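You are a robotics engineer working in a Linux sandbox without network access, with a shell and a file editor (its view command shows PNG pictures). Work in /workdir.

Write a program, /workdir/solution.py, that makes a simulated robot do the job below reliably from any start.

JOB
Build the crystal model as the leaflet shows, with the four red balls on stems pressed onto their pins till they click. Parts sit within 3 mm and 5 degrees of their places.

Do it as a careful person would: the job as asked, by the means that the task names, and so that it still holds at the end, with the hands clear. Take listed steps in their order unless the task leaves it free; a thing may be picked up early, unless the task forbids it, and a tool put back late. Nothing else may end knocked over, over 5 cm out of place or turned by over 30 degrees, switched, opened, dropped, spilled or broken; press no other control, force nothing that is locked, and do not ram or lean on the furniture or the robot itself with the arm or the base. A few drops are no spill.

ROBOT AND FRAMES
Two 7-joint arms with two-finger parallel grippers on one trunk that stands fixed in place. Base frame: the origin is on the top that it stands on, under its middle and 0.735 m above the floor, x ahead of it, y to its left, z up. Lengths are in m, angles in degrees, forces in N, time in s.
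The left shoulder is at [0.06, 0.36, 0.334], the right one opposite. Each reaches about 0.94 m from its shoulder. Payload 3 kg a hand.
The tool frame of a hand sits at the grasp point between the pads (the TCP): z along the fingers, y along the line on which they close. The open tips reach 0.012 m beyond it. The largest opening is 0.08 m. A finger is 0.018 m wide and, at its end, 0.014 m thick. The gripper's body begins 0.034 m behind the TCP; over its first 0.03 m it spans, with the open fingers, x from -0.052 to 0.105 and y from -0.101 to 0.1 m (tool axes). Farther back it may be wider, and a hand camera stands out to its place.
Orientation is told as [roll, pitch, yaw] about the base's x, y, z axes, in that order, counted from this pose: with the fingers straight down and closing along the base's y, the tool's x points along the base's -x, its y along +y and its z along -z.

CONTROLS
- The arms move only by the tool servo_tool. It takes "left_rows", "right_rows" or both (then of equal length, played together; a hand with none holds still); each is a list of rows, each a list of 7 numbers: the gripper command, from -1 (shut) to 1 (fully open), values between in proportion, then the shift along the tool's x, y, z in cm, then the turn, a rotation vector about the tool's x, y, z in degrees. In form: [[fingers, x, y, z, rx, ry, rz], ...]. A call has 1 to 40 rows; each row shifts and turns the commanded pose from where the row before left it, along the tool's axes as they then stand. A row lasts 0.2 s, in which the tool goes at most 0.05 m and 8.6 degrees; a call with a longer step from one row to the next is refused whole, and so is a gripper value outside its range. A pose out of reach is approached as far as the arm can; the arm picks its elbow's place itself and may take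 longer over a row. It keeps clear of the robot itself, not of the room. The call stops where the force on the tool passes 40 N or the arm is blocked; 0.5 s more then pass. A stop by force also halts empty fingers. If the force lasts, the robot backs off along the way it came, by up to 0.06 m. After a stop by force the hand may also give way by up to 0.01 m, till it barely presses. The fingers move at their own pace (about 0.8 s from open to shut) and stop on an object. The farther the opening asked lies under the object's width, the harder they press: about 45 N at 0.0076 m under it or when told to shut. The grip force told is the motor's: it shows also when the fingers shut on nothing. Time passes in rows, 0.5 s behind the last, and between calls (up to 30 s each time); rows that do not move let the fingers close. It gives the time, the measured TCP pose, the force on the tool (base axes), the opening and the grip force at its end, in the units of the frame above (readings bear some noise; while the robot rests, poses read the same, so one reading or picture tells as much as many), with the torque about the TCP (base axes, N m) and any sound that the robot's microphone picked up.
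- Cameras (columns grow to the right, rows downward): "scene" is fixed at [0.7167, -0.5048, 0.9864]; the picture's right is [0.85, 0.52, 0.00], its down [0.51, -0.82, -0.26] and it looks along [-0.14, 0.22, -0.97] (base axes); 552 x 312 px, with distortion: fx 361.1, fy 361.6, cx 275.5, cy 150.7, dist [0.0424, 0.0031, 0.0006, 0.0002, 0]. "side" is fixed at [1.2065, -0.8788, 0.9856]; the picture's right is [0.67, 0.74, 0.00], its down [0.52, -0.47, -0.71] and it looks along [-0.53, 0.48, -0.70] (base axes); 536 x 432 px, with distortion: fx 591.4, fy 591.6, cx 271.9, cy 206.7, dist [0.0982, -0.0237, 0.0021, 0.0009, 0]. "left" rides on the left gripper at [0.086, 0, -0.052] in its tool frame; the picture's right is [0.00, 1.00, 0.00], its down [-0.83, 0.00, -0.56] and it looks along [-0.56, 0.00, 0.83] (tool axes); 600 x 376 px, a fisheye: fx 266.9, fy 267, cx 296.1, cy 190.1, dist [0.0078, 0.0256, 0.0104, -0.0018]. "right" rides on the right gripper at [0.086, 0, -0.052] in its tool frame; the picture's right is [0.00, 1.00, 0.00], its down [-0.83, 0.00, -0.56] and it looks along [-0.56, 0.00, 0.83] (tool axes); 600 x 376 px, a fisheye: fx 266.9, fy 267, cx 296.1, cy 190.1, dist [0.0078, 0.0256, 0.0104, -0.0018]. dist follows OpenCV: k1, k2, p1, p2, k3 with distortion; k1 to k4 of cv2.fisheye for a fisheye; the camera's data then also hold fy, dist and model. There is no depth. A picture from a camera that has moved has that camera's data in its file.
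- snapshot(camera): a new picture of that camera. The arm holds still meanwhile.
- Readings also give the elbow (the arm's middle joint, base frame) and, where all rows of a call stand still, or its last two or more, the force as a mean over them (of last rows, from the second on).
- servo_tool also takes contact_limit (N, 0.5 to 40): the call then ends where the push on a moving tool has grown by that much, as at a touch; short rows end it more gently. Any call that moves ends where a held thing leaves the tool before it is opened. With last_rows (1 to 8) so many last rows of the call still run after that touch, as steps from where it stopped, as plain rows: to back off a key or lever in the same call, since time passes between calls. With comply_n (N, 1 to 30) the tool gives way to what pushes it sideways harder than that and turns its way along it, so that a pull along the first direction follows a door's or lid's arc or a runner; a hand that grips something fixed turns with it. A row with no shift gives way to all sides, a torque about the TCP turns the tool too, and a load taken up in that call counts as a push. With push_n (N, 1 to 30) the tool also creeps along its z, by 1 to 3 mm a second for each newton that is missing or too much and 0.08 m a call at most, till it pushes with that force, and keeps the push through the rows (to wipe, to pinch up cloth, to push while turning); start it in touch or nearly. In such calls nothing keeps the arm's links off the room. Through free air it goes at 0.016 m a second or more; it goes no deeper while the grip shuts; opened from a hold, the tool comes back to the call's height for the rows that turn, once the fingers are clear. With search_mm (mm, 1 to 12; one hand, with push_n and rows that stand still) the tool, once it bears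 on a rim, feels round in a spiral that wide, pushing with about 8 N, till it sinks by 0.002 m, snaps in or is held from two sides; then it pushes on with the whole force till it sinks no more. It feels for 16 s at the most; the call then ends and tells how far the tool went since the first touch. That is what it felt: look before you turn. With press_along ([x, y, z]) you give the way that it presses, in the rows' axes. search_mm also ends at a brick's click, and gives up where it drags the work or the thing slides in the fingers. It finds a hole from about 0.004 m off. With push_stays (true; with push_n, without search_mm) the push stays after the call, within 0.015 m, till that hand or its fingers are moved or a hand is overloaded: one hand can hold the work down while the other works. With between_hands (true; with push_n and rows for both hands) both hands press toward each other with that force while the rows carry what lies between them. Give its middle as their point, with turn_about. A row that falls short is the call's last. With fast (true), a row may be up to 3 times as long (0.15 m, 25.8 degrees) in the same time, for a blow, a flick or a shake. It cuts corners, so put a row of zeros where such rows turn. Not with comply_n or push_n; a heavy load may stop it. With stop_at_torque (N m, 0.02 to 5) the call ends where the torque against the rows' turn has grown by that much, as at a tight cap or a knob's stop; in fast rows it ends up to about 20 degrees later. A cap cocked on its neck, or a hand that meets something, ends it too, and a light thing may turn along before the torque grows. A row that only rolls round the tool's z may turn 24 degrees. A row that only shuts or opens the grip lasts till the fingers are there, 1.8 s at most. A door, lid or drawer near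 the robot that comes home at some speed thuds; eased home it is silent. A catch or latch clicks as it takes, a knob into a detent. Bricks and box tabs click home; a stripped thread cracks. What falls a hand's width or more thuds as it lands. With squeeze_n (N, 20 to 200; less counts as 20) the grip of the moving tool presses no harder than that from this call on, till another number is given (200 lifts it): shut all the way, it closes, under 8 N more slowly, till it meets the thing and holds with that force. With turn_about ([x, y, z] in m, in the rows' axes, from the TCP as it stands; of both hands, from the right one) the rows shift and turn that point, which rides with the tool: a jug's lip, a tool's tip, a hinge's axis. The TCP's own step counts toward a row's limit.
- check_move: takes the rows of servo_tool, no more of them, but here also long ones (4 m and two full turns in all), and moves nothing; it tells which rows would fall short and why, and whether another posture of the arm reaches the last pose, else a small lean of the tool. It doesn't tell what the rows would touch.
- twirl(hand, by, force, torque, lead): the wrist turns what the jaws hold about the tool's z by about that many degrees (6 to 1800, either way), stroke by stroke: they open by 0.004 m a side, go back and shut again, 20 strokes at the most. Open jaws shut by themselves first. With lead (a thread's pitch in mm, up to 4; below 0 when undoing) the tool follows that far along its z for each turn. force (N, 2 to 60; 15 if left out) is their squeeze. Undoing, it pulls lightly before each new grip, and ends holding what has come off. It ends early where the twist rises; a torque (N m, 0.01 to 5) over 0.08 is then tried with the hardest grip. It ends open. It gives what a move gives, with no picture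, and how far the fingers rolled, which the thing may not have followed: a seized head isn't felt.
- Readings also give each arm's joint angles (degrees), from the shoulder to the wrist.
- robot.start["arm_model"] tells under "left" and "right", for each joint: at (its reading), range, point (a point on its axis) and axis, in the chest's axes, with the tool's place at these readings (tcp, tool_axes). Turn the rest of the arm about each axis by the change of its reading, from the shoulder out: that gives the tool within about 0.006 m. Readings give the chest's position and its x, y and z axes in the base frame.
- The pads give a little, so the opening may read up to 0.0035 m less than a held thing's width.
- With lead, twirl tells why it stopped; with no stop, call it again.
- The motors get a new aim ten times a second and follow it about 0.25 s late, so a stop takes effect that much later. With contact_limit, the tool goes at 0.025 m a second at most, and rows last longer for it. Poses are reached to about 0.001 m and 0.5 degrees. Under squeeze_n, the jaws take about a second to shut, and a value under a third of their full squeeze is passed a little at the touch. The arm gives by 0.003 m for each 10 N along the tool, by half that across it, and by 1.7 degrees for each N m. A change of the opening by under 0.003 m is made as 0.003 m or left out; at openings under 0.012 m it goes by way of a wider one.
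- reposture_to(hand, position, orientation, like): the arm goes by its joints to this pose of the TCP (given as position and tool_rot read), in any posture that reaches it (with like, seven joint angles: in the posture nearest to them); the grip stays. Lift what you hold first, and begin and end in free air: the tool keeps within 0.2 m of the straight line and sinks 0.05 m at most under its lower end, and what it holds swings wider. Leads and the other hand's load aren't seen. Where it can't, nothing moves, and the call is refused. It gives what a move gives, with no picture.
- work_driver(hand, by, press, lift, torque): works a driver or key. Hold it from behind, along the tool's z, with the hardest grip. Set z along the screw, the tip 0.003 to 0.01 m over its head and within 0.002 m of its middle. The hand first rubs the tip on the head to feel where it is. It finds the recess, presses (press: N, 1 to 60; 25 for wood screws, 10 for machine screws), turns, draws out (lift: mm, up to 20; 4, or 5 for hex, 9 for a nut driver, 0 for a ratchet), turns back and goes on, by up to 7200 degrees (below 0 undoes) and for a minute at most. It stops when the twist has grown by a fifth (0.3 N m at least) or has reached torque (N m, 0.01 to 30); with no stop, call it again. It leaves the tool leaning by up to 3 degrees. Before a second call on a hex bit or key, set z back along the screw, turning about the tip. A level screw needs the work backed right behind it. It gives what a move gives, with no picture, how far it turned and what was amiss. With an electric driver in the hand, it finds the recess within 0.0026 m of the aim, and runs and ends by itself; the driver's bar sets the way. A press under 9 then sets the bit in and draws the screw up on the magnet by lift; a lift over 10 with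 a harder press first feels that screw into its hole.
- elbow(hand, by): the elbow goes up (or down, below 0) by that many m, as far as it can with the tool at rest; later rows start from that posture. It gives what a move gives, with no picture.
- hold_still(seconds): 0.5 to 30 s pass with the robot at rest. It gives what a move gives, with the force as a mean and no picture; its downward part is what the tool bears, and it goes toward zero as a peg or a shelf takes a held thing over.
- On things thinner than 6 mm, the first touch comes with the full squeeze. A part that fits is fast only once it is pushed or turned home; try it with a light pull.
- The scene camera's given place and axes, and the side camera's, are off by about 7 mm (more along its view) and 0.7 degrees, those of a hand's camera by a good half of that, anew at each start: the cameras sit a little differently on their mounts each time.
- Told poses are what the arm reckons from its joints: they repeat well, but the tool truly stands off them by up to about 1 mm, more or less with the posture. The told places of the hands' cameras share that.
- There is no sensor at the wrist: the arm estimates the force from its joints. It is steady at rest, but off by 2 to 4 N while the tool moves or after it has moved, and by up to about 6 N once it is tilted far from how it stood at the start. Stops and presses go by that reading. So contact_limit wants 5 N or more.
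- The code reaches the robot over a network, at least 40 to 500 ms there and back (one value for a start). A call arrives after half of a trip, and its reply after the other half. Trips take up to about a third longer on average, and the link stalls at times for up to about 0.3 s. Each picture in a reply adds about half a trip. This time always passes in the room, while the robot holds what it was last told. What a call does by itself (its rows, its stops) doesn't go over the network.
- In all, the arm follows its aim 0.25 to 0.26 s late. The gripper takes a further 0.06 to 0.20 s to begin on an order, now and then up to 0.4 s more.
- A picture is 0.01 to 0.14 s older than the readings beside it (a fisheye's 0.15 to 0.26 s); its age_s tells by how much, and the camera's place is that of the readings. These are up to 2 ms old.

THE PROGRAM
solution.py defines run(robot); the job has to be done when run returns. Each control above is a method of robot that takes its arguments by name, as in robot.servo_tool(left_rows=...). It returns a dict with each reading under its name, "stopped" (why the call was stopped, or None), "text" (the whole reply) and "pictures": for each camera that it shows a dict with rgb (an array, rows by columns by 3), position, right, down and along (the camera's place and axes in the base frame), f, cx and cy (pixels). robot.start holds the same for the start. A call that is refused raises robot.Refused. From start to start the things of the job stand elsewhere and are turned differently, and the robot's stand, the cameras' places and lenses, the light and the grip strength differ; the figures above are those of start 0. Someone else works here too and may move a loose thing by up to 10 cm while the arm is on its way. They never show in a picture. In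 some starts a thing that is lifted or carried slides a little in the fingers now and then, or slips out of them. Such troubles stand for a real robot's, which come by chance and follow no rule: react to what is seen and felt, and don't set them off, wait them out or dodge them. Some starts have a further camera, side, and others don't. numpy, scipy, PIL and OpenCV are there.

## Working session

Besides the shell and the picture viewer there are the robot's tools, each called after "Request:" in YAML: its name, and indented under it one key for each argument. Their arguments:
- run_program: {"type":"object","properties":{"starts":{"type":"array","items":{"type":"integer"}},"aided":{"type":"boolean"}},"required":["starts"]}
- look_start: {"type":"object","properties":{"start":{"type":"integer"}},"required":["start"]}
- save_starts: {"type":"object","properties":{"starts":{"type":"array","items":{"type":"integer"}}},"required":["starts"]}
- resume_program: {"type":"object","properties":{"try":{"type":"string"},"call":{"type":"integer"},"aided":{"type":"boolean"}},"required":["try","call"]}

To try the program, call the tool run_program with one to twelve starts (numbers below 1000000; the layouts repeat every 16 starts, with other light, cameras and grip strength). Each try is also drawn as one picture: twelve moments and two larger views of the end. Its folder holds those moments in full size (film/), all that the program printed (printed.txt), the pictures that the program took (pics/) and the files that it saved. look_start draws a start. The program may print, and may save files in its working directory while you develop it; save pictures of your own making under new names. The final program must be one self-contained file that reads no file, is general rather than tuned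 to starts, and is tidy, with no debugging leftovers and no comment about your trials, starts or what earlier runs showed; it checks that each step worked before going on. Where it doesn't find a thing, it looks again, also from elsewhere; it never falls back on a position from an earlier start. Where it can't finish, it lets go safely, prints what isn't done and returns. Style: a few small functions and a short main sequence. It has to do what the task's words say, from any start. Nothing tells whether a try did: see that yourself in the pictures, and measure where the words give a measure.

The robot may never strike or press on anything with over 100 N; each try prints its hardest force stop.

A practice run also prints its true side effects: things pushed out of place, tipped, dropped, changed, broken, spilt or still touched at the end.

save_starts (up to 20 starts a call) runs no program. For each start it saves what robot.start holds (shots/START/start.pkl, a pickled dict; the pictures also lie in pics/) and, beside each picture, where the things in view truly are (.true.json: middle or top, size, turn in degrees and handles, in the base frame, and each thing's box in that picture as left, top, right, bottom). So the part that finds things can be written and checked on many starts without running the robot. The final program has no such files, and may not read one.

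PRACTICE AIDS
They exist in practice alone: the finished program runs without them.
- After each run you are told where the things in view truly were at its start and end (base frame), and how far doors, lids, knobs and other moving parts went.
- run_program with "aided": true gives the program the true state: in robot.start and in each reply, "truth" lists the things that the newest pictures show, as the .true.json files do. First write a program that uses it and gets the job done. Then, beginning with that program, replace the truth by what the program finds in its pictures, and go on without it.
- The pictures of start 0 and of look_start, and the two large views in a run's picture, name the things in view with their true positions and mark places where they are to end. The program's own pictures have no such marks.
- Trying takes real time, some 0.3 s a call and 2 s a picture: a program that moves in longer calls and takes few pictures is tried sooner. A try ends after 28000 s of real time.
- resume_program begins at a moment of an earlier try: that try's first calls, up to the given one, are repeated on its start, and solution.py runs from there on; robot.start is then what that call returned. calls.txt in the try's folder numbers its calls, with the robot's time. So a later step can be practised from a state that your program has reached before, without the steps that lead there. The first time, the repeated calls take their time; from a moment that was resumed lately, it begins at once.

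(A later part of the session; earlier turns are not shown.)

View /workdir/tmp/a.png

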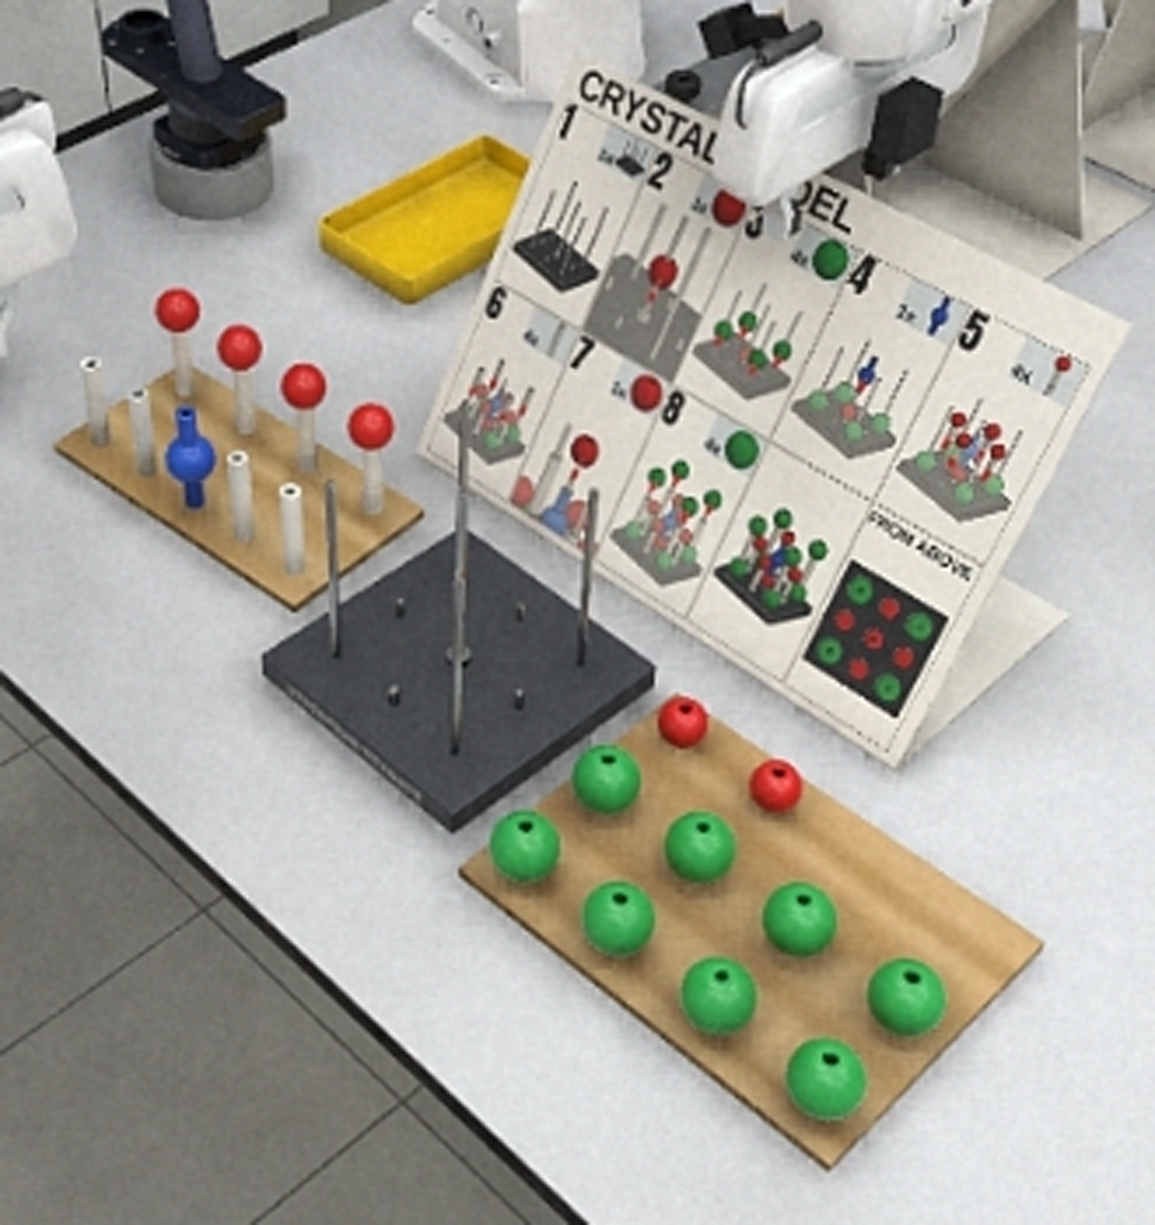

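```bash
cd /workdir; python3 -c "
import cv2, numpy as np
for cam in ['scene','side']:
  for h in range(2):
    ims=[cv2.imread(f'shots/{i}/pics/000_{cam}.png') for i in range(h*8,h*8+8)]
    H=max(i.shape[0] for i in ims); W=max(i.shape[1] for i in ims)
    print([i.shape for i in ims])
    ims=[cv2.copyMakeBorder(i,0,H-i.shape[0],0,W-i.shape[1],0) for i in ims]+[np.zeros((H,W,3),np.uint8)]
    cv2.imwrite(f'tmp/{cam}{h}.png',np.vstack([np.hstack(ims[r*3:r*3+3]) for r in range(3)]))
"
python3 - <<'E'
import pickle,json,glob
for i in range(16):
    s=pickle.load(open(f'/workdir/shots/{i}/start.pkl','rb'))
    print(i,s['left_position'],s['right_position'],s['left_tool_rot'],s['right_tool_rot'],s['chest position'],s['pictures']['scene']['position'],s['pictures']['scene']['f'], s['pictures']['right']['f'], list(s['pictures']))
    T={}
    for f in glob.glob(f'/workdir/shots/{i}/pics/*.true.json'):
        for t in json.load(open(f))['things']:
            T[(t['name'],tuple(t['centre']))]=t
    for n in sorted(set(k[0] for k in T)):
        l=[t for k,t in T.items() if k[0]==n]
        print('   ',n,l[0]['size'],l[0]['yaw'],l[0].get('foot_top_z'),[t['centre'][:2] for t in l])
E
```

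```text
[(312, 552, 3), (312, 552, 3), (312, 552, 3), (312, 552, 3), (312, 552, 3), (312, 552, 3), (312, 552, 3), (312, 552, 3)]
[(312, 552, 3), (312, 552, 3), (312, 552, 3), (312, 552, 3), (312, 552, 3), (312, 552, 3), (312, 552, 3), (312, 552, 3)]
[(432, 536, 3), (432, 536, 3), (432, 536, 3), (432, 536, 3), (432, 536, 3), (432, 536, 3), (432, 536, 3), (432, 536, 3)]
[(432, 536, 3), (432, 536, 3), (432, 536, 3), (432, 536, 3), (432, 536, 3), (432, 536, 3), (432, 536, 3), (432, 536, 3)]
0 [0.5858, 0.0349, 0.2705] [0.4433, -0.5195, 0.3399] [0.0, 0.1, 0.3] [0.0, 0.0, 0.1] [-0.0, -0.0001, 0.3339] [ 0.7167 -0.5048  0.9864] 361.1 266.9 ['scene', 'right', 'left', 'side']
    oxygen ball [0.031, 0.031, 0.027] 2.0 [0.008, 0.035] [[0.683, -0.174], [0.755, -0.171]]
    oxygen stem [0.032, 0.03, 0.09] 95.0 [0.008, 0.098] [[0.205, -0.191]]
    spacer tube [0.014, 0.014, 0.072] 5.0 [0.008, 0.08] [[0.209, -0.271], [0.258, -0.267], [0.356, -0.258], [0.404, -0.254]]
    strontium ball [0.041, 0.041, 0.038] 2.0 [0.008, 0.046] [[0.689, -0.318], [0.686, -0.246], [0.761, -0.315], [0.758, -0.243], [0.833, -0.312], [0.83, -0.24], [0.904, -0.31], [0.902, -0.238]]
    titanium ball [0.034, 0.034, 0.083] 5.0 [0.008, 0.091] [[0.307, -0.262]]
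1 [0.6405, 0.0065, 0.3553] [0.377, -0.5119, 0.2951] [0.0, -0.1, 0.1] [0.0, 0.0, 0.0] [-0.0, 0.0, 0.3339] [ 0.4779 -0.1439  1.0343] 359.4 266.9 ['scene', 'right', 'left', 'side']
    oxygen ball [0.031, 0.031, 0.027] 1.0 [0.008, 0.035] [[0.683, -0.229], [0.755, -0.227]]
    oxygen stem [0.032, 0.03, 0.09] 99.0 [0.008, 0.098] [[0.176, -0.247]]
    spacer tube [0.014, 0.014, 0.072] 9.0 [0.008, 0.08] [[0.185, -0.326], [0.234, -0.318], [0.331, -0.303], [0.379, -0.295]]
    strontium ball [0.041, 0.041, 0.038] 1.0 [0.008, 0.046] [[0.687, -0.373], [0.685, -0.301], [0.759, -0.371], [0.757, -0.299], [0.831, -0.369], [0.829, -0.297], [0.903, -0.368], [0.901, -0.296]]
    titanium ball [0.034, 0.034, 0.083] 9.0 [0.008, 0.091] [[0.282, -0.311]]
2 [0.5135, -0.0706, 0.3364] [0.3183, -0.4245, 0.3279] [0.0, 0.0, 0.0] [0.0, 0.0, -0.1] [0.0001, -0.0001, 0.334] [ 0.4698 -0.1378  1.0455] 401.2 266.9 ['scene', 'right', 'left', 'side']
    oxygen ball [0.031, 0.031, 0.027] -1.0 [0.008, 0.035] [[0.717, -0.191], [0.789, -0.192]]
    oxygen stem [0.032, 0.03, 0.09] 113.0 [0.008, 0.098] [[0.159, -0.275]]
    spacer tube [0.014, 0.014, 0.072] 23.0 [0.008, 0.08] [[0.187, -0.35], [0.232, -0.331], [0.322, -0.292], [0.367, -0.273]]
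    strontium ball [0.041, 0.041, 0.038] -1.0 [0.008, 0.046] [[0.715, -0.335], [0.716, -0.263], [0.787, -0.336], [0.788, -0.264], [0.859, -0.336], [0.86, -0.264], [0.931, -0.337], [0.932, -0.265]]
    titanium ball [0.034, 0.034, 0.083] 23.0 [0.008, 0.091] [[0.277, -0.311]]
3 [0.556, -0.0266, 0.3413] [0.4578, -0.4625, 0.3547] [-0.1, 0.0, 0.1] [0.0, 0.0, 0.1] [-0.0, 0.0, 0.3339] [ 0.8267 -0.3085  1.0083] 278.2 266.9 ['scene', 'right', 'left', 'side']
    oxygen ball [0.031, 0.031, 0.027] 2.0 [0.008, 0.035] [[0.697, -0.14], [0.769, -0.138]]
    oxygen stem [0.032, 0.03, 0.09] 76.0 [0.008, 0.098] [[0.193, -0.184]]
    spacer tube [0.014, 0.014, 0.072] -14.0 [0.008, 0.08] [[0.171, -0.261], [0.219, -0.273], [0.314, -0.296], [0.362, -0.307]]
    strontium ball [0.041, 0.041, 0.038] 2.0 [0.008, 0.046] [[0.702, -0.284], [0.7, -0.212], [0.774, -0.282], [0.772, -0.21], [0.846, -0.279], [0.843, -0.207], [0.918, -0.276], [0.915, -0.204]]
    titanium ball [0.034, 0.034, 0.083] -14.0 [0.008, 0.091] [[0.267, -0.284]]
4 [0.5714, -0.0609, 0.3339] [0.4799, -0.47, 0.2793] [-0.1, -0.1, 0.1] [0.0, 0.0, 0.0] [0.0, -0.0, 0.3341] [ 0.8164 -0.5403  0.9717] 339.2 266.9 ['scene', 'right', 'left', 'side']
    oxygen ball [0.031, 0.031, 0.027] -3.0 [0.008, 0.035] [[0.713, -0.185], [0.785, -0.189]]
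    oxygen stem [0.032, 0.03, 0.09] 82.0 [0.008, 0.098] [[0.218, -0.212]]
    spacer tube [0.014, 0.014, 0.072] -8.0 [0.008, 0.08] [[0.204, -0.291], [0.252, -0.298], [0.349, -0.311], [0.398, -0.318]]
    strontium ball [0.041, 0.041, 0.038] -3.0 [0.008, 0.046] [[0.705, -0.329], [0.709, -0.257], [0.777, -0.332], [0.781, -0.261], [0.849, -0.336], [0.853, -0.264], [0.921, -0.34], [0.925, -0.268]]
    titanium ball [0.034, 0.034, 0.083] -8.0 [0.008, 0.091] [[0.301, -0.305]]
5 [0.5866, -0.0052, 0.353] [0.6943, -0.3601, 0.2404] [0.0, 0.0, 0.0] [0.0, 0.0, 0.0] [-0.0001, 0.0002, 0.3341] [ 0.7365 -0.0579  1.4173] 424.4 266.9 ['scene', 'right', 'left', 'side']
    oxygen ball [0.031, 0.031, 0.027] -6.0 [0.008, 0.035] [[0.729, -0.218], [0.8, -0.226]]
    oxygen stem [0.032, 0.03, 0.09] 91.0 [0.008, 0.098] [[0.17, -0.28]]
    spacer tube [0.014, 0.014, 0.072] 1.0 [0.008, 0.08] [[0.168, -0.361], [0.217, -0.36], [0.315, -0.358], [0.364, -0.357]]
    strontium ball [0.041, 0.041, 0.038] -6.0 [0.008, 0.046] [[0.713, -0.361], [0.721, -0.29], [0.785, -0.369], [0.793, -0.297], [0.856, -0.377], [0.864, -0.305], [0.928, -0.384], [0.936, -0.313]]
    titanium ball [0.034, 0.034, 0.083] 1.0 [0.008, 0.091] [[0.266, -0.359]]
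6 [0.5565, -0.0629, 0.279] [0.4326, -0.5144, 0.3378] [0.0, 0.0, 0.1] [0.0, 0.0, 0.0] [0.0001, -0.0, 0.334] [ 0.7102 -0.5078  1.0198] 336.9 266.9 ['scene', 'right', 'left', 'side']
    oxygen ball [0.031, 0.031, 0.027] -21.0 [0.008, 0.035] [[0.75, -0.18], [0.817, -0.206]]
    oxygen stem [0.032, 0.03, 0.09] 118.0 [0.008, 0.098] [[0.191, -0.277]]
    spacer tube [0.014, 0.014, 0.072] 28.0 [0.008, 0.08] [[0.225, -0.349], [0.269, -0.326], [0.356, -0.281], [0.399, -0.259]]
    strontium ball [0.041, 0.041, 0.038] -21.0 [0.008, 0.046] [[0.699, -0.315], [0.724, -0.248], [0.766, -0.341], [0.792, -0.273], [0.833, -0.366], [0.859, -0.299], [0.901, -0.392], [0.926, -0.324]]
    titanium ball [0.034, 0.034, 0.083] 28.0 [0.008, 0.091] [[0.312, -0.304]]
7 [0.5394, 0.0349, 0.3531] [0.3499, -0.4095, 0.2942] [0.0, 0.0, 0.1] [0.0, 0.0, 0.0] [-0.0, -0.0001, 0.3341] [ 0.7688 -0.2113  1.0751] 285.8 266.9 ['scene', 'right', 'left', 'side']
    oxygen ball [0.031, 0.031, 0.027] -2.0 [0.008, 0.035] [[0.725, -0.15], [0.797, -0.152]]
    oxygen stem [0.032, 0.03, 0.09] 84.0 [0.008, 0.098] [[0.179, -0.242]]
    spacer tube [0.014, 0.014, 0.072] -6.0 [0.008, 0.08] [[0.168, -0.322], [0.217, -0.326], [0.315, -0.336], [0.363, -0.34]]
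    strontium ball [0.041, 0.041, 0.038] -2.0 [0.008, 0.046] [[0.72, -0.294], [0.723, -0.222], [0.792, -0.296], [0.795, -0.224], [0.864, -0.298], [0.867, -0.226], [0.936, -0.301], [0.939, -0.229]]
    titanium ball [0.034, 0.034, 0.083] -6.0 [0.008, 0.091] [[0.266, -0.331]]
8 [0.3362, -0.0046, 0.2617] [0.368, -0.4108, 0.3383] [0.0, 0.0, 0.1] [0.0, -0.1, 0.0] [-0.0001, -0.0, 0.3342] [ 0.7624 -0.54    1.005 ] 295.8 266.9 ['scene', 'right', 'left', 'side']
    oxygen ball [0.031, 0.031, 0.027] 11.0 [0.008, 0.035] [[0.694, -0.219], [0.764, -0.205]]
    oxygen stem [0.032, 0.03, 0.09] 96.0 [0.008, 0.098] [[0.214, -0.166]]
    spacer tube [0.014, 0.014, 0.072] 6.0 [0.008, 0.08] [[0.219, -0.245], [0.268, -0.241], [0.365, -0.231], [0.414, -0.227]]
    strontium ball [0.041, 0.041, 0.038] 11.0 [0.008, 0.046] [[0.722, -0.36], [0.708, -0.29], [0.792, -0.346], [0.778, -0.276], [0.863, -0.332], [0.849, -0.262], [0.934, -0.318], [0.919, -0.247]]
    titanium ball [0.034, 0.034, 0.083] 6.0 [0.008, 0.091] [[0.316, -0.236]]
9 [0.5639, -0.0018, 0.3545] [0.4393, -0.5379, 0.343] [0.0, 0.1, 0.0] [0.0, 0.1, 0.0] [0.0001, 0.0, 0.334] [ 0.7277 -0.5818  1.0092] 340.8 266.9 ['scene', 'right', 'left', 'side']
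    oxygen ball [0.031, 0.031, 0.027] 4.0 [0.008, 0.035] [[0.712, -0.253], [0.784, -0.248]]
    oxygen stem [0.032, 0.03, 0.09] 66.0 [0.008, 0.098] [[0.211, -0.191]]
    spacer tube [0.014, 0.014, 0.072] -24.0 [0.008, 0.08] [[0.176, -0.263], [0.221, -0.283], [0.31, -0.322], [0.355, -0.342]]
    strontium ball [0.041, 0.041, 0.038] 4.0 [0.008, 0.046] [[0.722, -0.396], [0.717, -0.324], [0.793, -0.391], [0.789, -0.32], [0.865, -0.387], [0.86, -0.315], [0.937, -0.382], [0.932, -0.31]]
    titanium ball [0.034, 0.034, 0.083] -24.0 [0.008, 0.091] [[0.266, -0.302]]
10 [0.6232, -0.0159, 0.2752] [0.4223, -0.4719, 0.2712] [0.0, 0.0, 0.0] [0.0, 0.0, 0.1] [0.0001, 0.0001, 0.334] [ 0.689  -0.1995  1.0358] 346.7 266.9 ['scene', 'right', 'left', 'side']
    oxygen ball [0.031, 0.031, 0.027] 2.0 [0.008, 0.035] [[0.695, -0.229], [0.767, -0.226]]
    oxygen stem [0.032, 0.03, 0.09] 65.0 [0.008, 0.098] [[0.206, -0.203]]
    spacer tube [0.014, 0.014, 0.072] -25.0 [0.008, 0.08] [[0.17, -0.274], [0.214, -0.295], [0.303, -0.336], [0.347, -0.357]]
    strontium ball [0.041, 0.041, 0.038] 2.0 [0.008, 0.046] [[0.7, -0.373], [0.698, -0.301], [0.772, -0.37], [0.77, -0.298], [0.844, -0.367], [0.842, -0.295], [0.916, -0.365], [0.914, -0.293]]
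    titanium ball [0.034, 0.034, 0.083] -25.0 [0.008, 0.091] [[0.258, -0.316]]
11 [0.4857, 0.007, 0.3353] [0.4547, -0.5056, 0.2865] [-0.1, -0.2, 0.0] [0.0, 0.0, 0.1] [-0.0, 0.0, 0.3339] [ 0.5994 -0.3313  1.0627] 290.7 266.9 ['scene', 'right', 'left', 'side']
    oxygen ball [0.031, 0.031, 0.027] 8.0 [0.008, 0.035] [[0.699, -0.183], [0.77, -0.173]]
    oxygen stem [0.032, 0.03, 0.09] 113.0 [0.008, 0.098] [[0.171, -0.225]]
    spacer tube [0.014, 0.014, 0.072] 23.0 [0.008, 0.08] [[0.199, -0.3], [0.244, -0.281], [0.334, -0.243], [0.38, -0.224]]
    strontium ball [0.041, 0.041, 0.038] 8.0 [0.008, 0.046] [[0.72, -0.326], [0.709, -0.255], [0.791, -0.316], [0.781, -0.245], [0.862, -0.306], [0.852, -0.234], [0.933, -0.295], [0.923, -0.224]]
    titanium ball [0.034, 0.034, 0.083] 23.0 [0.008, 0.091] [[0.289, -0.262]]
12 [0.5397, -0.0325, 0.2629] [0.4958, -0.4427, 0.2774] [0.0, 0.0, 0.1] [0.0, 0.0, -0.1] [-0.0001, 0.0001, 0.334] [ 0.8674 -0.1797  1.0141] 352.8 266.9 ['scene', 'right', 'left', 'side']
    oxygen ball [0.031, 0.031, 0.027] -20.0 [0.008, 0.035] [[0.766, -0.178], [0.834, -0.203]]
    oxygen stem [0.032, 0.03, 0.09] 64.0 [0.008, 0.098] [[0.23, -0.207]]
    spacer tube [0.014, 0.014, 0.072] -26.0 [0.008, 0.08] [[0.193, -0.278], [0.237, -0.3], [0.325, -0.342], [0.37, -0.363]]
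    strontium ball [0.041, 0.041, 0.038] -20.0 [0.008, 0.046] [[0.717, -0.313], [0.742, -0.246], [0.785, -0.338], [0.809, -0.27], [0.852, -0.363], [0.877, -0.295], [0.92, -0.387], [0.945, -0.319]]
    titanium ball [0.034, 0.034, 0.083] -26.0 [0.008, 0.091] [[0.281, -0.321]]
13 [0.5395, -0.0721, 0.3326] [0.3796, -0.4749, 0.3263] [0.0, 0.0, 0.0] [0.1, -0.1, 0.0] [0.0001, 0.0001, 0.3341] [ 0.5896 -0.5456  1.0289] 349.0 266.9 ['scene', 'right', 'left', 'side']
    oxygen ball [0.031, 0.031, 0.027] 2.0 [0.008, 0.035] [[0.685, -0.238], [0.757, -0.236]]
    oxygen stem [0.032, 0.03, 0.09] 88.0 [0.008, 0.098] [[0.217, -0.188]]
    spacer tube [0.014, 0.014, 0.072] -2.0 [0.008, 0.08] [[0.211, -0.268], [0.26, -0.27], [0.358, -0.273], [0.407, -0.274]]
    strontium ball [0.041, 0.041, 0.038] 2.0 [0.008, 0.046] [[0.691, -0.382], [0.688, -0.31], [0.762, -0.38], [0.76, -0.308], [0.834, -0.377], [0.832, -0.305], [0.906, -0.374], [0.904, -0.302]]
    titanium ball [0.034, 0.034, 0.083] -2.0 [0.008, 0.091] [[0.309, -0.271]]
14 [0.3361, 0.01, 0.2595] [0.4559, -0.5248, 0.3345] [0.0, 0.0, 0.1] [0.0, 0.0, 0.0] [-0.0, 0.0, 0.334] [ 0.7963 -0.5622  0.9913] 292.7 266.9 ['scene', 'right', 'left', 'side']
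    oxygen ball [0.031, 0.031, 0.027] 19.0 [0.008, 0.035] [[0.694, -0.226], [0.762, -0.202]]
    oxygen stem [0.032, 0.03, 0.09] 95.0 [0.008, 0.098] [[0.216, -0.171]]
    spacer tube [0.014, 0.014, 0.072] 5.0 [0.008, 0.08] [[0.219, -0.251], [0.268, -0.247], [0.366, -0.239], [0.415, -0.234]]
    strontium ball [0.041, 0.041, 0.038] 19.0 [0.008, 0.046] [[0.742, -0.362], [0.718, -0.294], [0.81, -0.338], [0.786, -0.27], [0.878, -0.314], [0.854, -0.246], [0.946, -0.29], [0.922, -0.222]]
    titanium ball [0.034, 0.034, 0.083] 5.0 [0.008, 0.091] [[0.317, -0.243]]
15 [0.4843, -0.0268, 0.3155] [0.4466, -0.5264, 0.3474] [0.0, 0.0, 0.0] [0.0, 0.0, 0.1] [-0.0001, -0.0, 0.3341] [ 0.7627 -0.095   1.0392] 382.2 266.9 ['scene', 'right', 'left', 'side']
    oxygen ball [0.031, 0.031, 0.027] 6.0 [0.008, 0.035] [[0.725, -0.227], [0.797, -0.219]]
    oxygen stem [0.032, 0.03, 0.09] 87.0 [0.008, 0.098] [[0.212, -0.282]]
    spacer tube [0.014, 0.014, 0.072] -3.0 [0.008, 0.08] [[0.205, -0.361], [0.254, -0.364], [0.352, -0.369], [0.401, -0.372]]
    strontium ball [0.041, 0.041, 0.038] 6.0 [0.008, 0.046] [[0.741, -0.37], [0.733, -0.298], [0.813, -0.362], [0.805, -0.29], [0.884, -0.354], [0.876, -0.283], [0.956, -0.346], [0.948, -0.275]]
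    titanium ball [0.034, 0.034, 0.083] -3.0 [0.008, 0.091] [[0.303, -0.366]]
```

View /workdir/tmp/scene0.png

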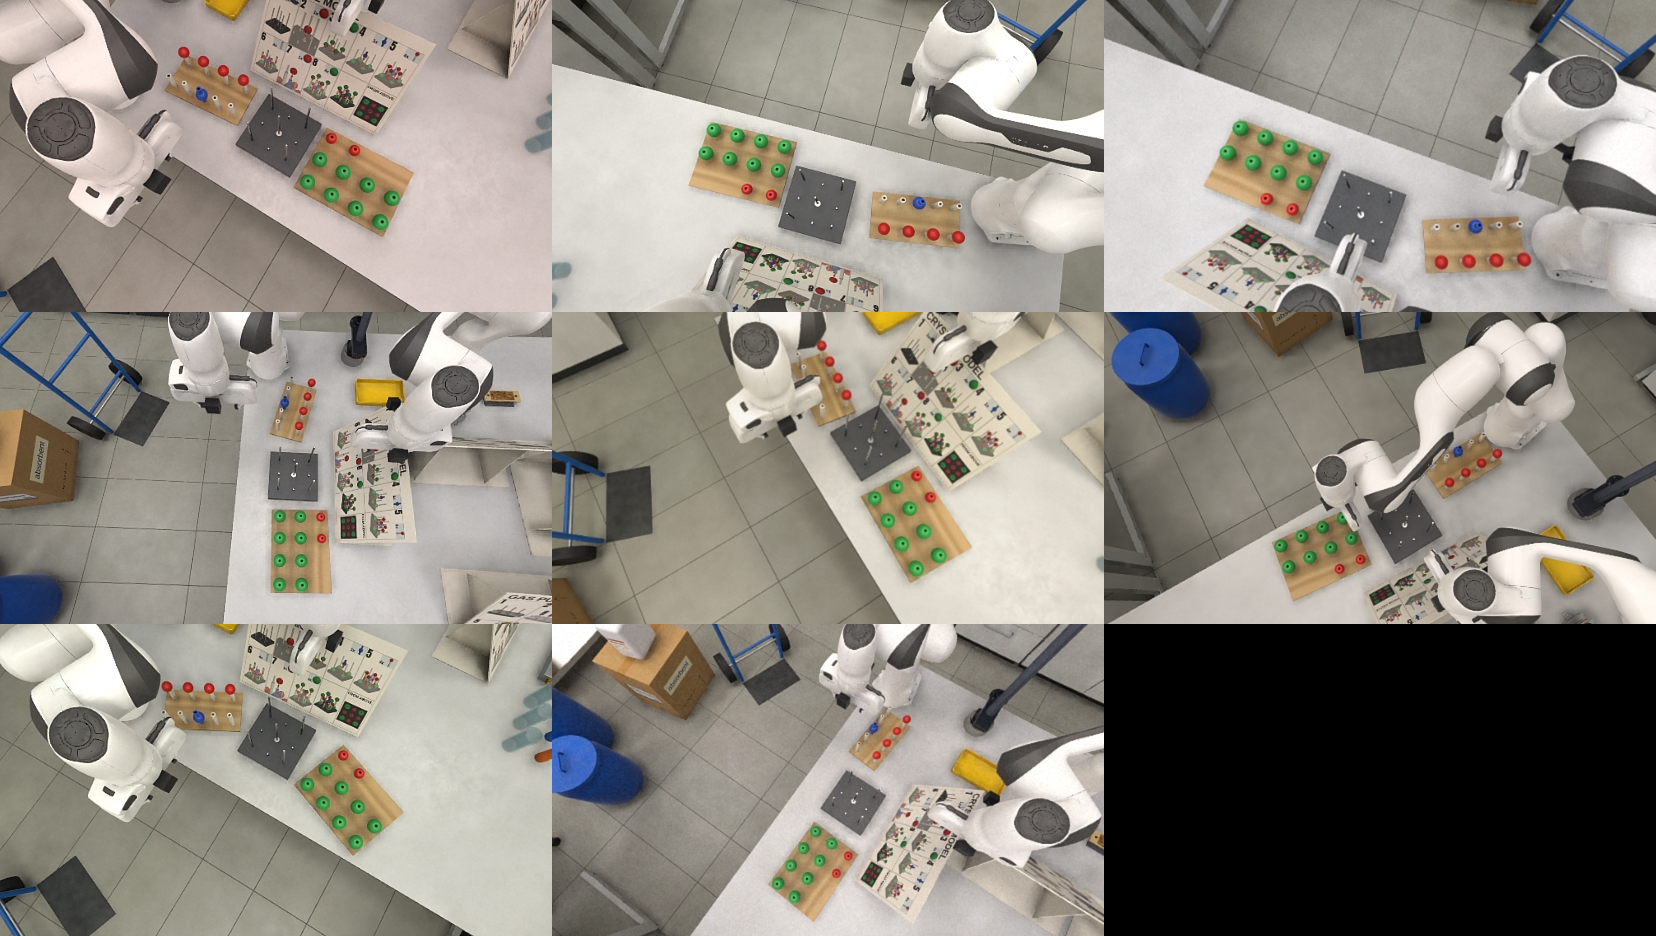

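View /workdir/tmp/scene1.png

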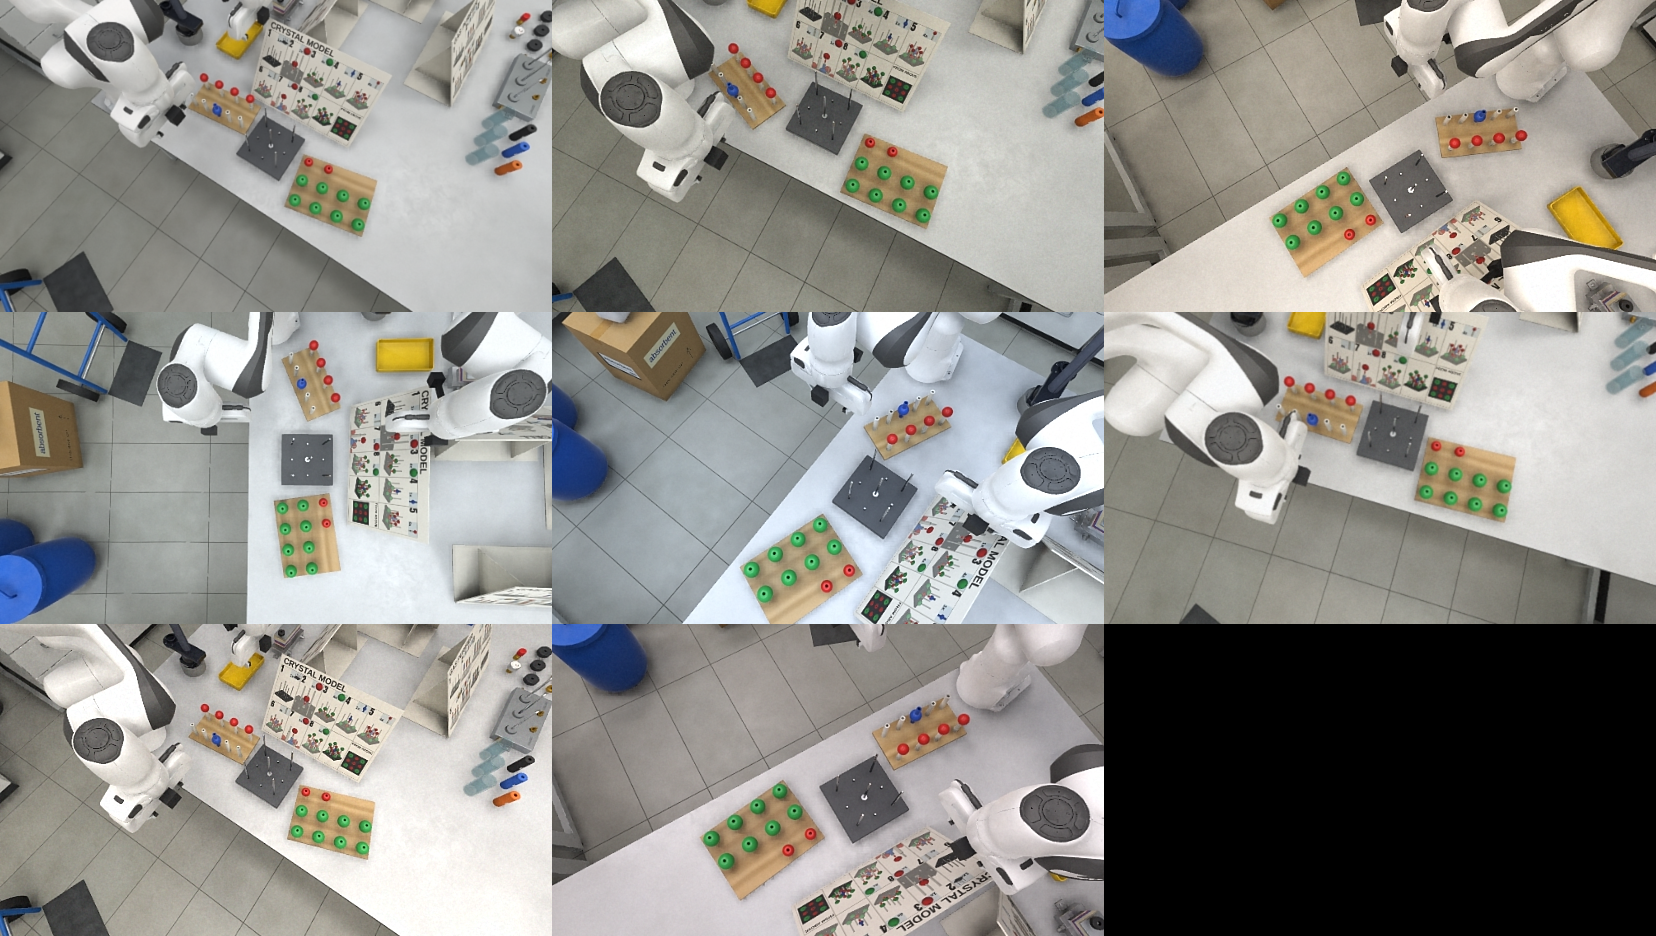

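```bash
cd /workdir; mkdir -p dev; cat > dev/common.py <<'E'
import pickle, time
import numpy as np
from scipy.spatial.transform import Rotation as Rot

DOWN = np.diag([-1.0, 1.0, -1.0])
def rot_of(rpy): return Rot.from_euler('xyz', rpy, degrees=True).as_matrix() @ DOWN
def Rz(a): return Rot.from_euler('z', a, degrees=True).as_matrix()
def Ry(a): return Rot.from_euler('y', a, degrees=True).as_matrix()
def Rx(a): return Rot.from_euler('x', a, degrees=True).as_matrix()

class Arm:
    def __init__(s, robot, hand):
        s.robot, s.hand, s.last, s.grip = robot, hand, robot.start, 1.0
    def pose(s):
        return np.array(s.last[s.hand + '_position']), rot_of(s.last[s.hand + '_tool_rot'])
    def rows(s, p1, R1, step=0.04, turn=8.0, frm=None):
        p0, R0 = frm or s.pose()
        rv = Rot.from_matrix(R0.T @ R1).as_rotvec(degrees=True)
        n = int(max(1, np.ceil(np.linalg.norm(p1 - p0) / step), np.ceil(np.linalg.norm(rv) / turn)))
        out = []
        for i in range(n):
            R = R0 @ Rot.from_rotvec(rv * i / n, degrees=True).as_matrix()
            out.append([s.grip] + [float(v) for v in R.T @ (p1 - p0) / n * 100] + [float(v) for v in rv / n])
        return out
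    def go(s, p, R=None, step=0.04, **kw):
        p = np.array(p, float)
        if R is None: R = s.pose()[1]
        rows = s.rows(p, R, step)
        t0 = time.time()
        for i in range(0, len(rows), 40):
            s.last = s.robot.servo_tool(**{s.hand + '_rows': rows[i:i + 40]}, **kw)
            if s.last['stopped']: break
        q, Q = s.pose()
        print('go', s.hand, p.round(4), 'err', ((q - p) * 1000).round(1), Rot.from_matrix(R.T @ Q).as_rotvec(degrees=True).round(2), s.last['stopped'], 'F', s.last[s.hand + '_ft_force'], 'q', s.last[s.hand + '_joint angles'], 't', s.last['t'], list(s.last.get('pictures', {})))
        return s.last
    def fingers(s, g, **kw):
        s.grip = g
        s.last = s.robot.servo_tool(**{s.hand + '_rows': [[g, 0, 0, 0, 0, 0, 0]]}, **kw)
        print('fingers', g, s.last[s.hand + '_finger_gap'], s.last[s.hand + '_gripper_force'], s.last['t'])
N = [0]
def snap(robot, cam, tag=''):
    r = robot.snapshot(camera=cam)
    pickle.dump(r, open('snap%03d.pkl' % N[0], 'wb'))
    print('snap', N[0], cam, tag)
    N[0] += 1
    return r
E
cat > dev/e1.py <<'E'
def run(robot):
    r = Arm(robot, 'right'); l = Arm(robot, 'left')
    l.go([0.45, 0.12, 0.42], DOWN)
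    print(l.last['text'])
    r.go([0.55, -0.27, 0.32], DOWN)
    print(r.last['text'])
    s = snap(robot, 'right'); print(s['text'], list(s))
    r.go([0.56, -0.26, 0.22], DOWN); snap(robot, 'right')
    r.go([0.50, -0.26, 0.20], DOWN); snap(robot, 'right')
    r.go([0.56, -0.26, 0.22], Rz(90) @ DOWN); snap(robot, 'right')
    r.go([0.56, -0.20, 0.27], Rz(90) @ DOWN); snap(robot, 'right')
    snap(robot, 'side'); snap(robot, 'scene')
    r.go([0.56, -0.26, 0.22], Rz(180) @ DOWN); snap(robot, 'right')
    snap(robot, 'side')
    r.go([0.32, -0.24, 0.2], Rz(180) @ DOWN); snap(robot, 'right')
    r.go([0.32, -0.24, 0.15], Rz(90) @ DOWN); snap(robot, 'right')
    r.go([0.56, -0.26, 0.25], Rz(90) @ DOWN)
    r.go([0.72, -0.26, 0.22], Rz(0) @ DOWN)
    r.go([0.76, -0.26, 0.12], Rz(0) @ DOWN); snap(robot, 'right')
    rows = r.rows(np.array([0.95, -0.3, 0.03]), DOWN, 0.02)
    c = robot.check_move(right_rows=rows); print(c)
E
cat dev/common.py dev/e1.py > solution.py
```

```text
(no output)
```

Request:
run_program:
  starts: [0]
  aided: true

```text
start 0: the program ran to its end; ended at 28 s after 25 calls; force stops 0; side effects: none; picture: runs/002_start0/film.png
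truly, at the start (base frame, m): strontium ball middle [0.689, -0.318, 0.027], turned 2.0 degrees; spacer tube middle [0.209, -0.271, 0.044], turned 5.0 degrees; strontium ball middle [0.686, -0.246, 0.027], turned 2.0 degrees; strontium ball middle [0.761, -0.315, 0.027], turned 2.0 degrees; spacer tube middle [0.258, -0.267, 0.044], turned 5.0 degrees; strontium ball middle [0.758, -0.243, 0.027], turned 2.0 degrees; strontium ball middle [0.833, -0.312, 0.027], turned 2.0 degrees; spacer tube middle [0.356, -0.258, 0.044], turned 5.0 degrees; strontium ball middle [0.83, -0.24, 0.027], turned 2.0 degrees; strontium ball middle [0.904, -0.31, 0.027], turned 2.0 degrees; spacer tube middle [0.404, -0.254, 0.044], turned 5.0 degrees; strontium ball middle [0.902, -0.238, 0.027], turned 2.0 degrees; oxygen ball middle [0.683, -0.174, 0.022], turned 2.0 degrees; oxygen ball middle [0.755, -0.171, 0.022], turned 2.0 degrees; titanium ball middle [0.307, -0.262, 0.049], turned 5.0 degrees; oxygen stem middle [0.205, -0.191, 0.053], turned 95.0 degrees
truly, at the end (base frame, m): strontium ball middle [0.689, -0.318, 0.027], turned 2.0 degrees; spacer tube middle [0.209, -0.271, 0.044], turned 5.0 degrees; strontium ball middle [0.686, -0.246, 0.027], turned 2.0 degrees; strontium ball middle [0.761, -0.315, 0.027], turned 2.0 degrees; spacer tube middle [0.258, -0.267, 0.044], turned 5.0 degrees; strontium ball middle [0.758, -0.243, 0.027], turned 2.0 degrees; strontium ball middle [0.833, -0.312, 0.027], turned 2.0 degrees; spacer tube middle [0.356, -0.258, 0.044], turned 5.0 degrees; strontium ball middle [0.83, -0.24, 0.027], turned 2.0 degrees; strontium ball middle [0.904, -0.31, 0.027], turned 2.0 degrees; spacer tube middle [0.404, -0.254, 0.044], turned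 5.0 degrees; strontium ball middle [0.902, -0.238, 0.027], turned 2.0 degrees; oxygen ball middle [0.683, -0.174, 0.022], turned 2.0 degrees; oxygen ball middle [0.755, -0.171, 0.022], turned 2.0 degrees; titanium ball middle [0.307, -0.262, 0.049], turned 5.0 degrees; oxygen stem middle [0.205, -0.191, 0.053], turned 95.0 degrees
right hand would fall short': 'row 7, 8, 9, 10, 11 (row 7: the arm is stretched; short by 0.019 m and 0.0 degrees; no clear posture reaches the last pose from here)', 'truth': [{'name': 'strontium ball', 'centre': [0.689, -0.318, 0.027], 'size': [0.041, 0.041, 0.038], 'yaw': 2.0, 'tilt': 0, 'foot_top_z': [0.008, 0.046]}, {'name': 'spacer tube', 'centre': [0.209, -0.271, 0.044], 'size': [0.014, 0.014, 0.072], 'yaw': 5.0, 'tilt': 0, 'foot_top_z': [0.008, 0.08]}, {'name': 'strontium ball', 'centre': [0.686, -0.246, 0.027], 'size': [0.041, 0.041, 0.038], 'yaw': 2.0, 'tilt': 0, 'foot_top_z': [0.008, 0.046]}, {'name': 'strontium ball', 'centre': [0.761, -0.315, 0.027], 'size': [0.041, 0.041, 0.038], 'yaw': 2.0, 'tilt': 0, 'foot_top_z': [0.008, 0.046]}, {'name': 'spacer tube', 'centre': [0.258, -0.267, 0.044], 'size': [0.014, 0.014, 0.072], 'yaw': 5.0, 'tilt': 0, 'foot_top_z': [0.008, 0.08]}, {'name': 'strontium ball', 'centre': [0.758, -0.243, 0.027], 'size': [0.041, 0.041, 0.038], 'yaw': 2.0, 'tilt': 0, 'foot_top_z': [0.008, 0.046]}, {'name': 'strontium ball', 'centre': [0.833, -0.312, 0.027], 'size': [0.041, 0.041, 0.038], 'yaw': 2.0, 'tilt': 0, 'foot_top_z': [0.008, 0.046]}, {'name': 'spacer tube', 'centre': [0.356, -0.258, 0.044], 'size': [0.014, 0.014, 0.072], 'yaw': 5.0, 'tilt': 0, 'foot_top_z': [0.008, 0.08]}, {'name': 'strontium ball', 'centre': [0.83, -0.24, 0.027], 'size': [0.041, 0.041, 0.038], 'yaw': 2.0, 'tilt': 0, 'foot_top_z': [0.008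, 0.046]}, {'name': 'strontium ball', 'centre': [0.904, -0.31, 0.027], 'size': [0.041, 0.041, 0.038], 'yaw': 2.0, 'tilt': 0, 'foot_top_z': [0.008, 0.046]}, {'name': 'spacer tube', 'centre': [0.404, -0.254, 0.044], 'size': [0.014, 0.014, 0.072], 'yaw': 5.0, 'tilt': 0, 'foot_top_z': [0.008, 0.08]}, {'name': 'strontium ball', 'centre': [0.902, -0.238, 0.027], 'size': [0.041, 0.041, 0.038], 'yaw': 2.0, 'tilt': 0, 'foot_top_z': [0.008, 0.046]}, {'name': 'oxygen ball', 'centre': [0.683, -0.174, 0.022], 'size': [0.031, 0.031, 0.027], 'yaw': 2.0, 'tilt': 0, 'foot_top_z': [0.008, 0.035]}, {'name': 'oxygen ball', 'centre': [0.755, -0.171, 0.022], 'size': [0.031, 0.031, 0.027], 'yaw': 2.0, 'tilt': 0, 'foot_top_z': [0.008, 0.035]}, {'name': 'titanium ball', 'centre': [0.307, -0.262, 0.049], 'size': [0.034, 0.034, 0.083], 'yaw': 5.0, 'tilt': 0, 'foot_top_z': [0.008, 0.091]}, {'name': 'oxygen stem', 'centre': [0.205, -0.191, 0.053], 'size': [0.032, 0.03, 0.09], 'yaw': 95.0, 'tilt': 0, 'foot_top_z': [0.008, 0.098]}], 'pictures': {}}
```

```bash
cd /workdir; ls -R runs/002_start0 | head -80; cut -c1-420 runs/002_start0/printed.txt | head -120; cat runs/002_start0/calls.txt | cut -c1-200
```

```text
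runs/002_start0:
calls.txt
film
film.png
pics
printed.txt
snap000.pkl
snap001.pkl
snap002.pkl
snap003.pkl
snap004.pkl
snap005.pkl
snap006.pkl
snap007.pkl
snap008.pkl
snap009.pkl
snap010.pkl
snap011.pkl
solution.py

runs/002_start0/film:
00_0s.png
01_6s.png
02_6s.png
03_11s.png
04_11s.png
05_12s.png
06_12s.png
07_18s.png
08_18s.png
09_23s.png
10_23s.png
11_28s.png

runs/002_start0/pics:
000_left.json
000_left.png
000_right.json
000_right.png
000_scene.json
000_scene.png
000_side.json
000_side.png
003_right.json
003_right.png
006_right.json
006_right.png
008_right.json
008_right.png
011_right.json
011_right.png
013_right.json
013_right.png
014_side.json
014_side.png
015_scene.json
015_scene.png
017_right.json
017_right.png
018_side.json
018_side.png
021_right.json
021_right.png
023_right.json
023_right.png
028_right.json
028_right.png
go left [0.45 0.12 0.42] err [ 0.1  0.1 -0.2] [ 0.1 -0.1 -0.3] None F [-1.0, -0.4, -1.1] q [26.5, -18.6, 4.5, 125.5, 1.6, 72.9, 30.5] t 1.8 []
t: 1.8
left_position: [0.4501, 0.1201, 0.4198]
left_tool_rot: [-0.1, -0.1, 0.3]
left_ft_force: [-1.0, -0.4, -1.1]
left_ft_torque: [0.18, 0.02, -0.26]
left_finger_gap: 0.0799
left_gripper_force: 0.0
left_joint angles: [26.5, -18.6, 4.5, 125.5, 1.6, 72.9, 30.5]
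left_elbow: [0.0371, 0.3641, 0.66]
right_position: [0.4433, -0.5194, 0.3398]
right_tool_rot: [0.0, 0.0, 0.1]
right_ft_force: [0.7, 0.6, 0.1]
right_ft_torque: [-0.11, -0.05, -0.03]
right_finger_gap: 0.0799
right_gripper_force: 0.0
right_joint angles: [-23.2, -23.4, 0.6, 141.8, 0.3, 61.7, -22.9]
right_elbow: [0.0151, -0.3399, 0.657]
left joints allow a turn about the tool's z of: [250.0, -90.0]
chest position: [-0.0, -0.0001, 0.3339]
chest axes: [[1.0, 0.0001, 0.0], [-0.0001, 1.0, 0.0], [0.0, 0.0, 1.0]]
go right [ 0.55 -0.27  0.32] err [ 0.2 -1.4  0.4] [0. 0. 0.] None F [-1.6, 0.9, 0.8] q [-10.4, -8.2, 20.1, 129.2, 3.3, 58.5, 7.7] t 4.5 []
t: 4.5
left_position: [0.45, 0.12, 0.4197]
left_tool_rot: [-0.1, -0.1, -0.2]
left_ft_force: [-0.4, -0.7, -1.3]
left_ft_torque: [0.17, 0.1, -0.16]
left_finger_gap: 0.0799
left_gripper_force: 0.0
left_joint angles: [26.5, -18.6, 4.5, 125.5, 1.6, 72.9, 30.1]
left_elbow: [0.0371, 0.3641, 0.66]
right_position: [0.5502, -0.2714, 0.3204]
right_tool_rot: [0.0, 0.0, 0.0]
right_ft_force: [-1.6, 0.9, 0.8]
right_ft_torque: [-0.11, -0.32, -0.02]
right_finger_gap: 0.0799
right_gripper_force: 0.1
right_joint angles: [-10.4, -8.2, 20.1, 129.2, 3.3, 58.5, 7.7]
right_elbow: [0.096, -0.338, 0.6579]
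right joints allow a turn about the tool's z of: [110.0, -220.0]
chest position: [-0.0, -0.0001, 0.3339]
chest axes: [[1.0, 0.0, 0.0], [0.0, 1.0, 0.0], [0.0, 0.0, 1.0]]
snap 0 right 
taken ['stopped', 'text', 'taken', 'truth', 'pictures']
go right [ 0.56 -0.26  0.22] err [-0.4  0.1  0.2] [ 0.   0.1 -0.1] None F [-0.8, 0.0, 0.4] q [-9.5, 2.6, 20.9, 133.6, -1.4, 44.1, 12.2] t 5.9 []
snap 1 right 
go right [ 0.5  -0.26  0.2 ] err [ 0.7  0.7 -0.8] [ 0.   0.  -0.1] None F [-0.2, -0.5, -0.4] q [-8.4, -4.3, 21.4, 145.4, 2.5, 38.6, 11.0] t 7.8 []
snap 2 right 
go right [ 0.56 -0.26  0.22] err [ 0.3 -0.3 -0.3] [-0.1  0.1 -0.2] None F [-1.0, -1.0, -0.4] q [-7.4, 2.7, 18.7, 133.5, -1.4, 44.0, -77.8] t 10.9 []
snap 3 right 
go right [ 0.56 -0.2   0.27] err [-0.2  0.6  1. ] [0.1 0.2 0.7] None F [-0.9, 1.0, -0.6] q [-3.9, 0.2, 21.7, 127.9, -0.3, 51.9, -71.2] t 12.1 []
snap 4 right 
snap 5 side 
snap 6 scene 
go right [ 0.56 -0.26  0.22] err [ 0.7 -0.2 -1.8] [ 0.4  0.2 -0.3] None F [-0.5, 0.8, 0.3] q [-7.5, 2.8, 18.7, 133.7, -0.8, 43.4, -168.5] t 15.6 []
snap 7 right 
snap 8 side 
go right [ 0.32 -0.24  0.2 ] err [-0.4 -0.7 -0.3] [-0.1  0.2 -0.2] None F [-0.7, 0.7, 0.1] q [6.2, -38.5, 24.4, 173.8, 21.5, 44.0, -170.2] t 17.9 []
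snap 9 right 
go right [ 0.32 -0.24  0.15] err [0.1 0.8 1.3] [-0.5 -0.1  0.3] None F [-1.2, 0.4, -0.1] q [-10.9, -31.8, 48.3, 173.5, 41.5, 36.9, -92.4] t 21.0 []
snap 10 right 
go right [ 0.56 -0.26  0.25] err [0.1 0.  0.8] [-0.2  0.1  0.1] None F [-1.4, 0.2, 0.2] q [-40.0, -0.6, 51.3, 131.9, 0.6, 48.7, -79.0] t 23.2 []
go right [ 0.72 -0.26  0.22] err [-0.2  1.4  0.9] [-0.  -0.3 -0.3] None F [-0.3, -1.3, -0.6] q [-18.6, 30.7, 32.0, 97.5, -18.9, 56.9, 19.8] t 26.3 []
go right [ 0.76 -0.26  0.12] err [ 0.1 -0.5  0.3] [ 0.1 -0.1  0.1] None F [-0.5, 1.6, 1.4] q [-14.2, 46.2, 27.9, 87.4, -25.2, 52.7, 21.9] t 27.7 []
snap 11 right 
{'stopped': None, 'text': 'right hand would fall short: row 7, 8, 9, 10, 11 (row 7: the arm is stretched; short by 0.019 m and 0.0 degrees; no clear posture reaches the last pose from here)', 'right hand would fall short': 'row 7, 8, 9, 10, 11 (row 7: the arm is stretched; short by 0.019 m and 0.0 degrees; no clear posture reaches the last pose from here)', 'truth': [{'name': 'strontium ball', 'centre': [0.689, -0.31
1 1.8 s servo_tool
2 4.5 s servo_tool
3 4.6 s snapshot
4 5.9 s servo_tool
5 6.0 s snapshot
6 7.8 s servo_tool
7 7.9 s snapshot
8 10.9 s servo_tool
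9 11.0 s snapshot
10 12.1 s servo_tool
11 12.2 s snapshot
12 12.3 s snapshot
13 12.4 s snapshot
14 15.6 s servo_tool
15 15.7 s snapshot
16 15.8 s snapshot
17 17.9 s servo_tool
18 18.0 s snapshot
19 21.0 s servo_tool
20 21.1 s snapshot
21 23.2 s servo_tool
22 26.3 s servo_tool
23 27.7 s servo_tool
24 27.8 s snapshot
25 27.9 s check_move
```

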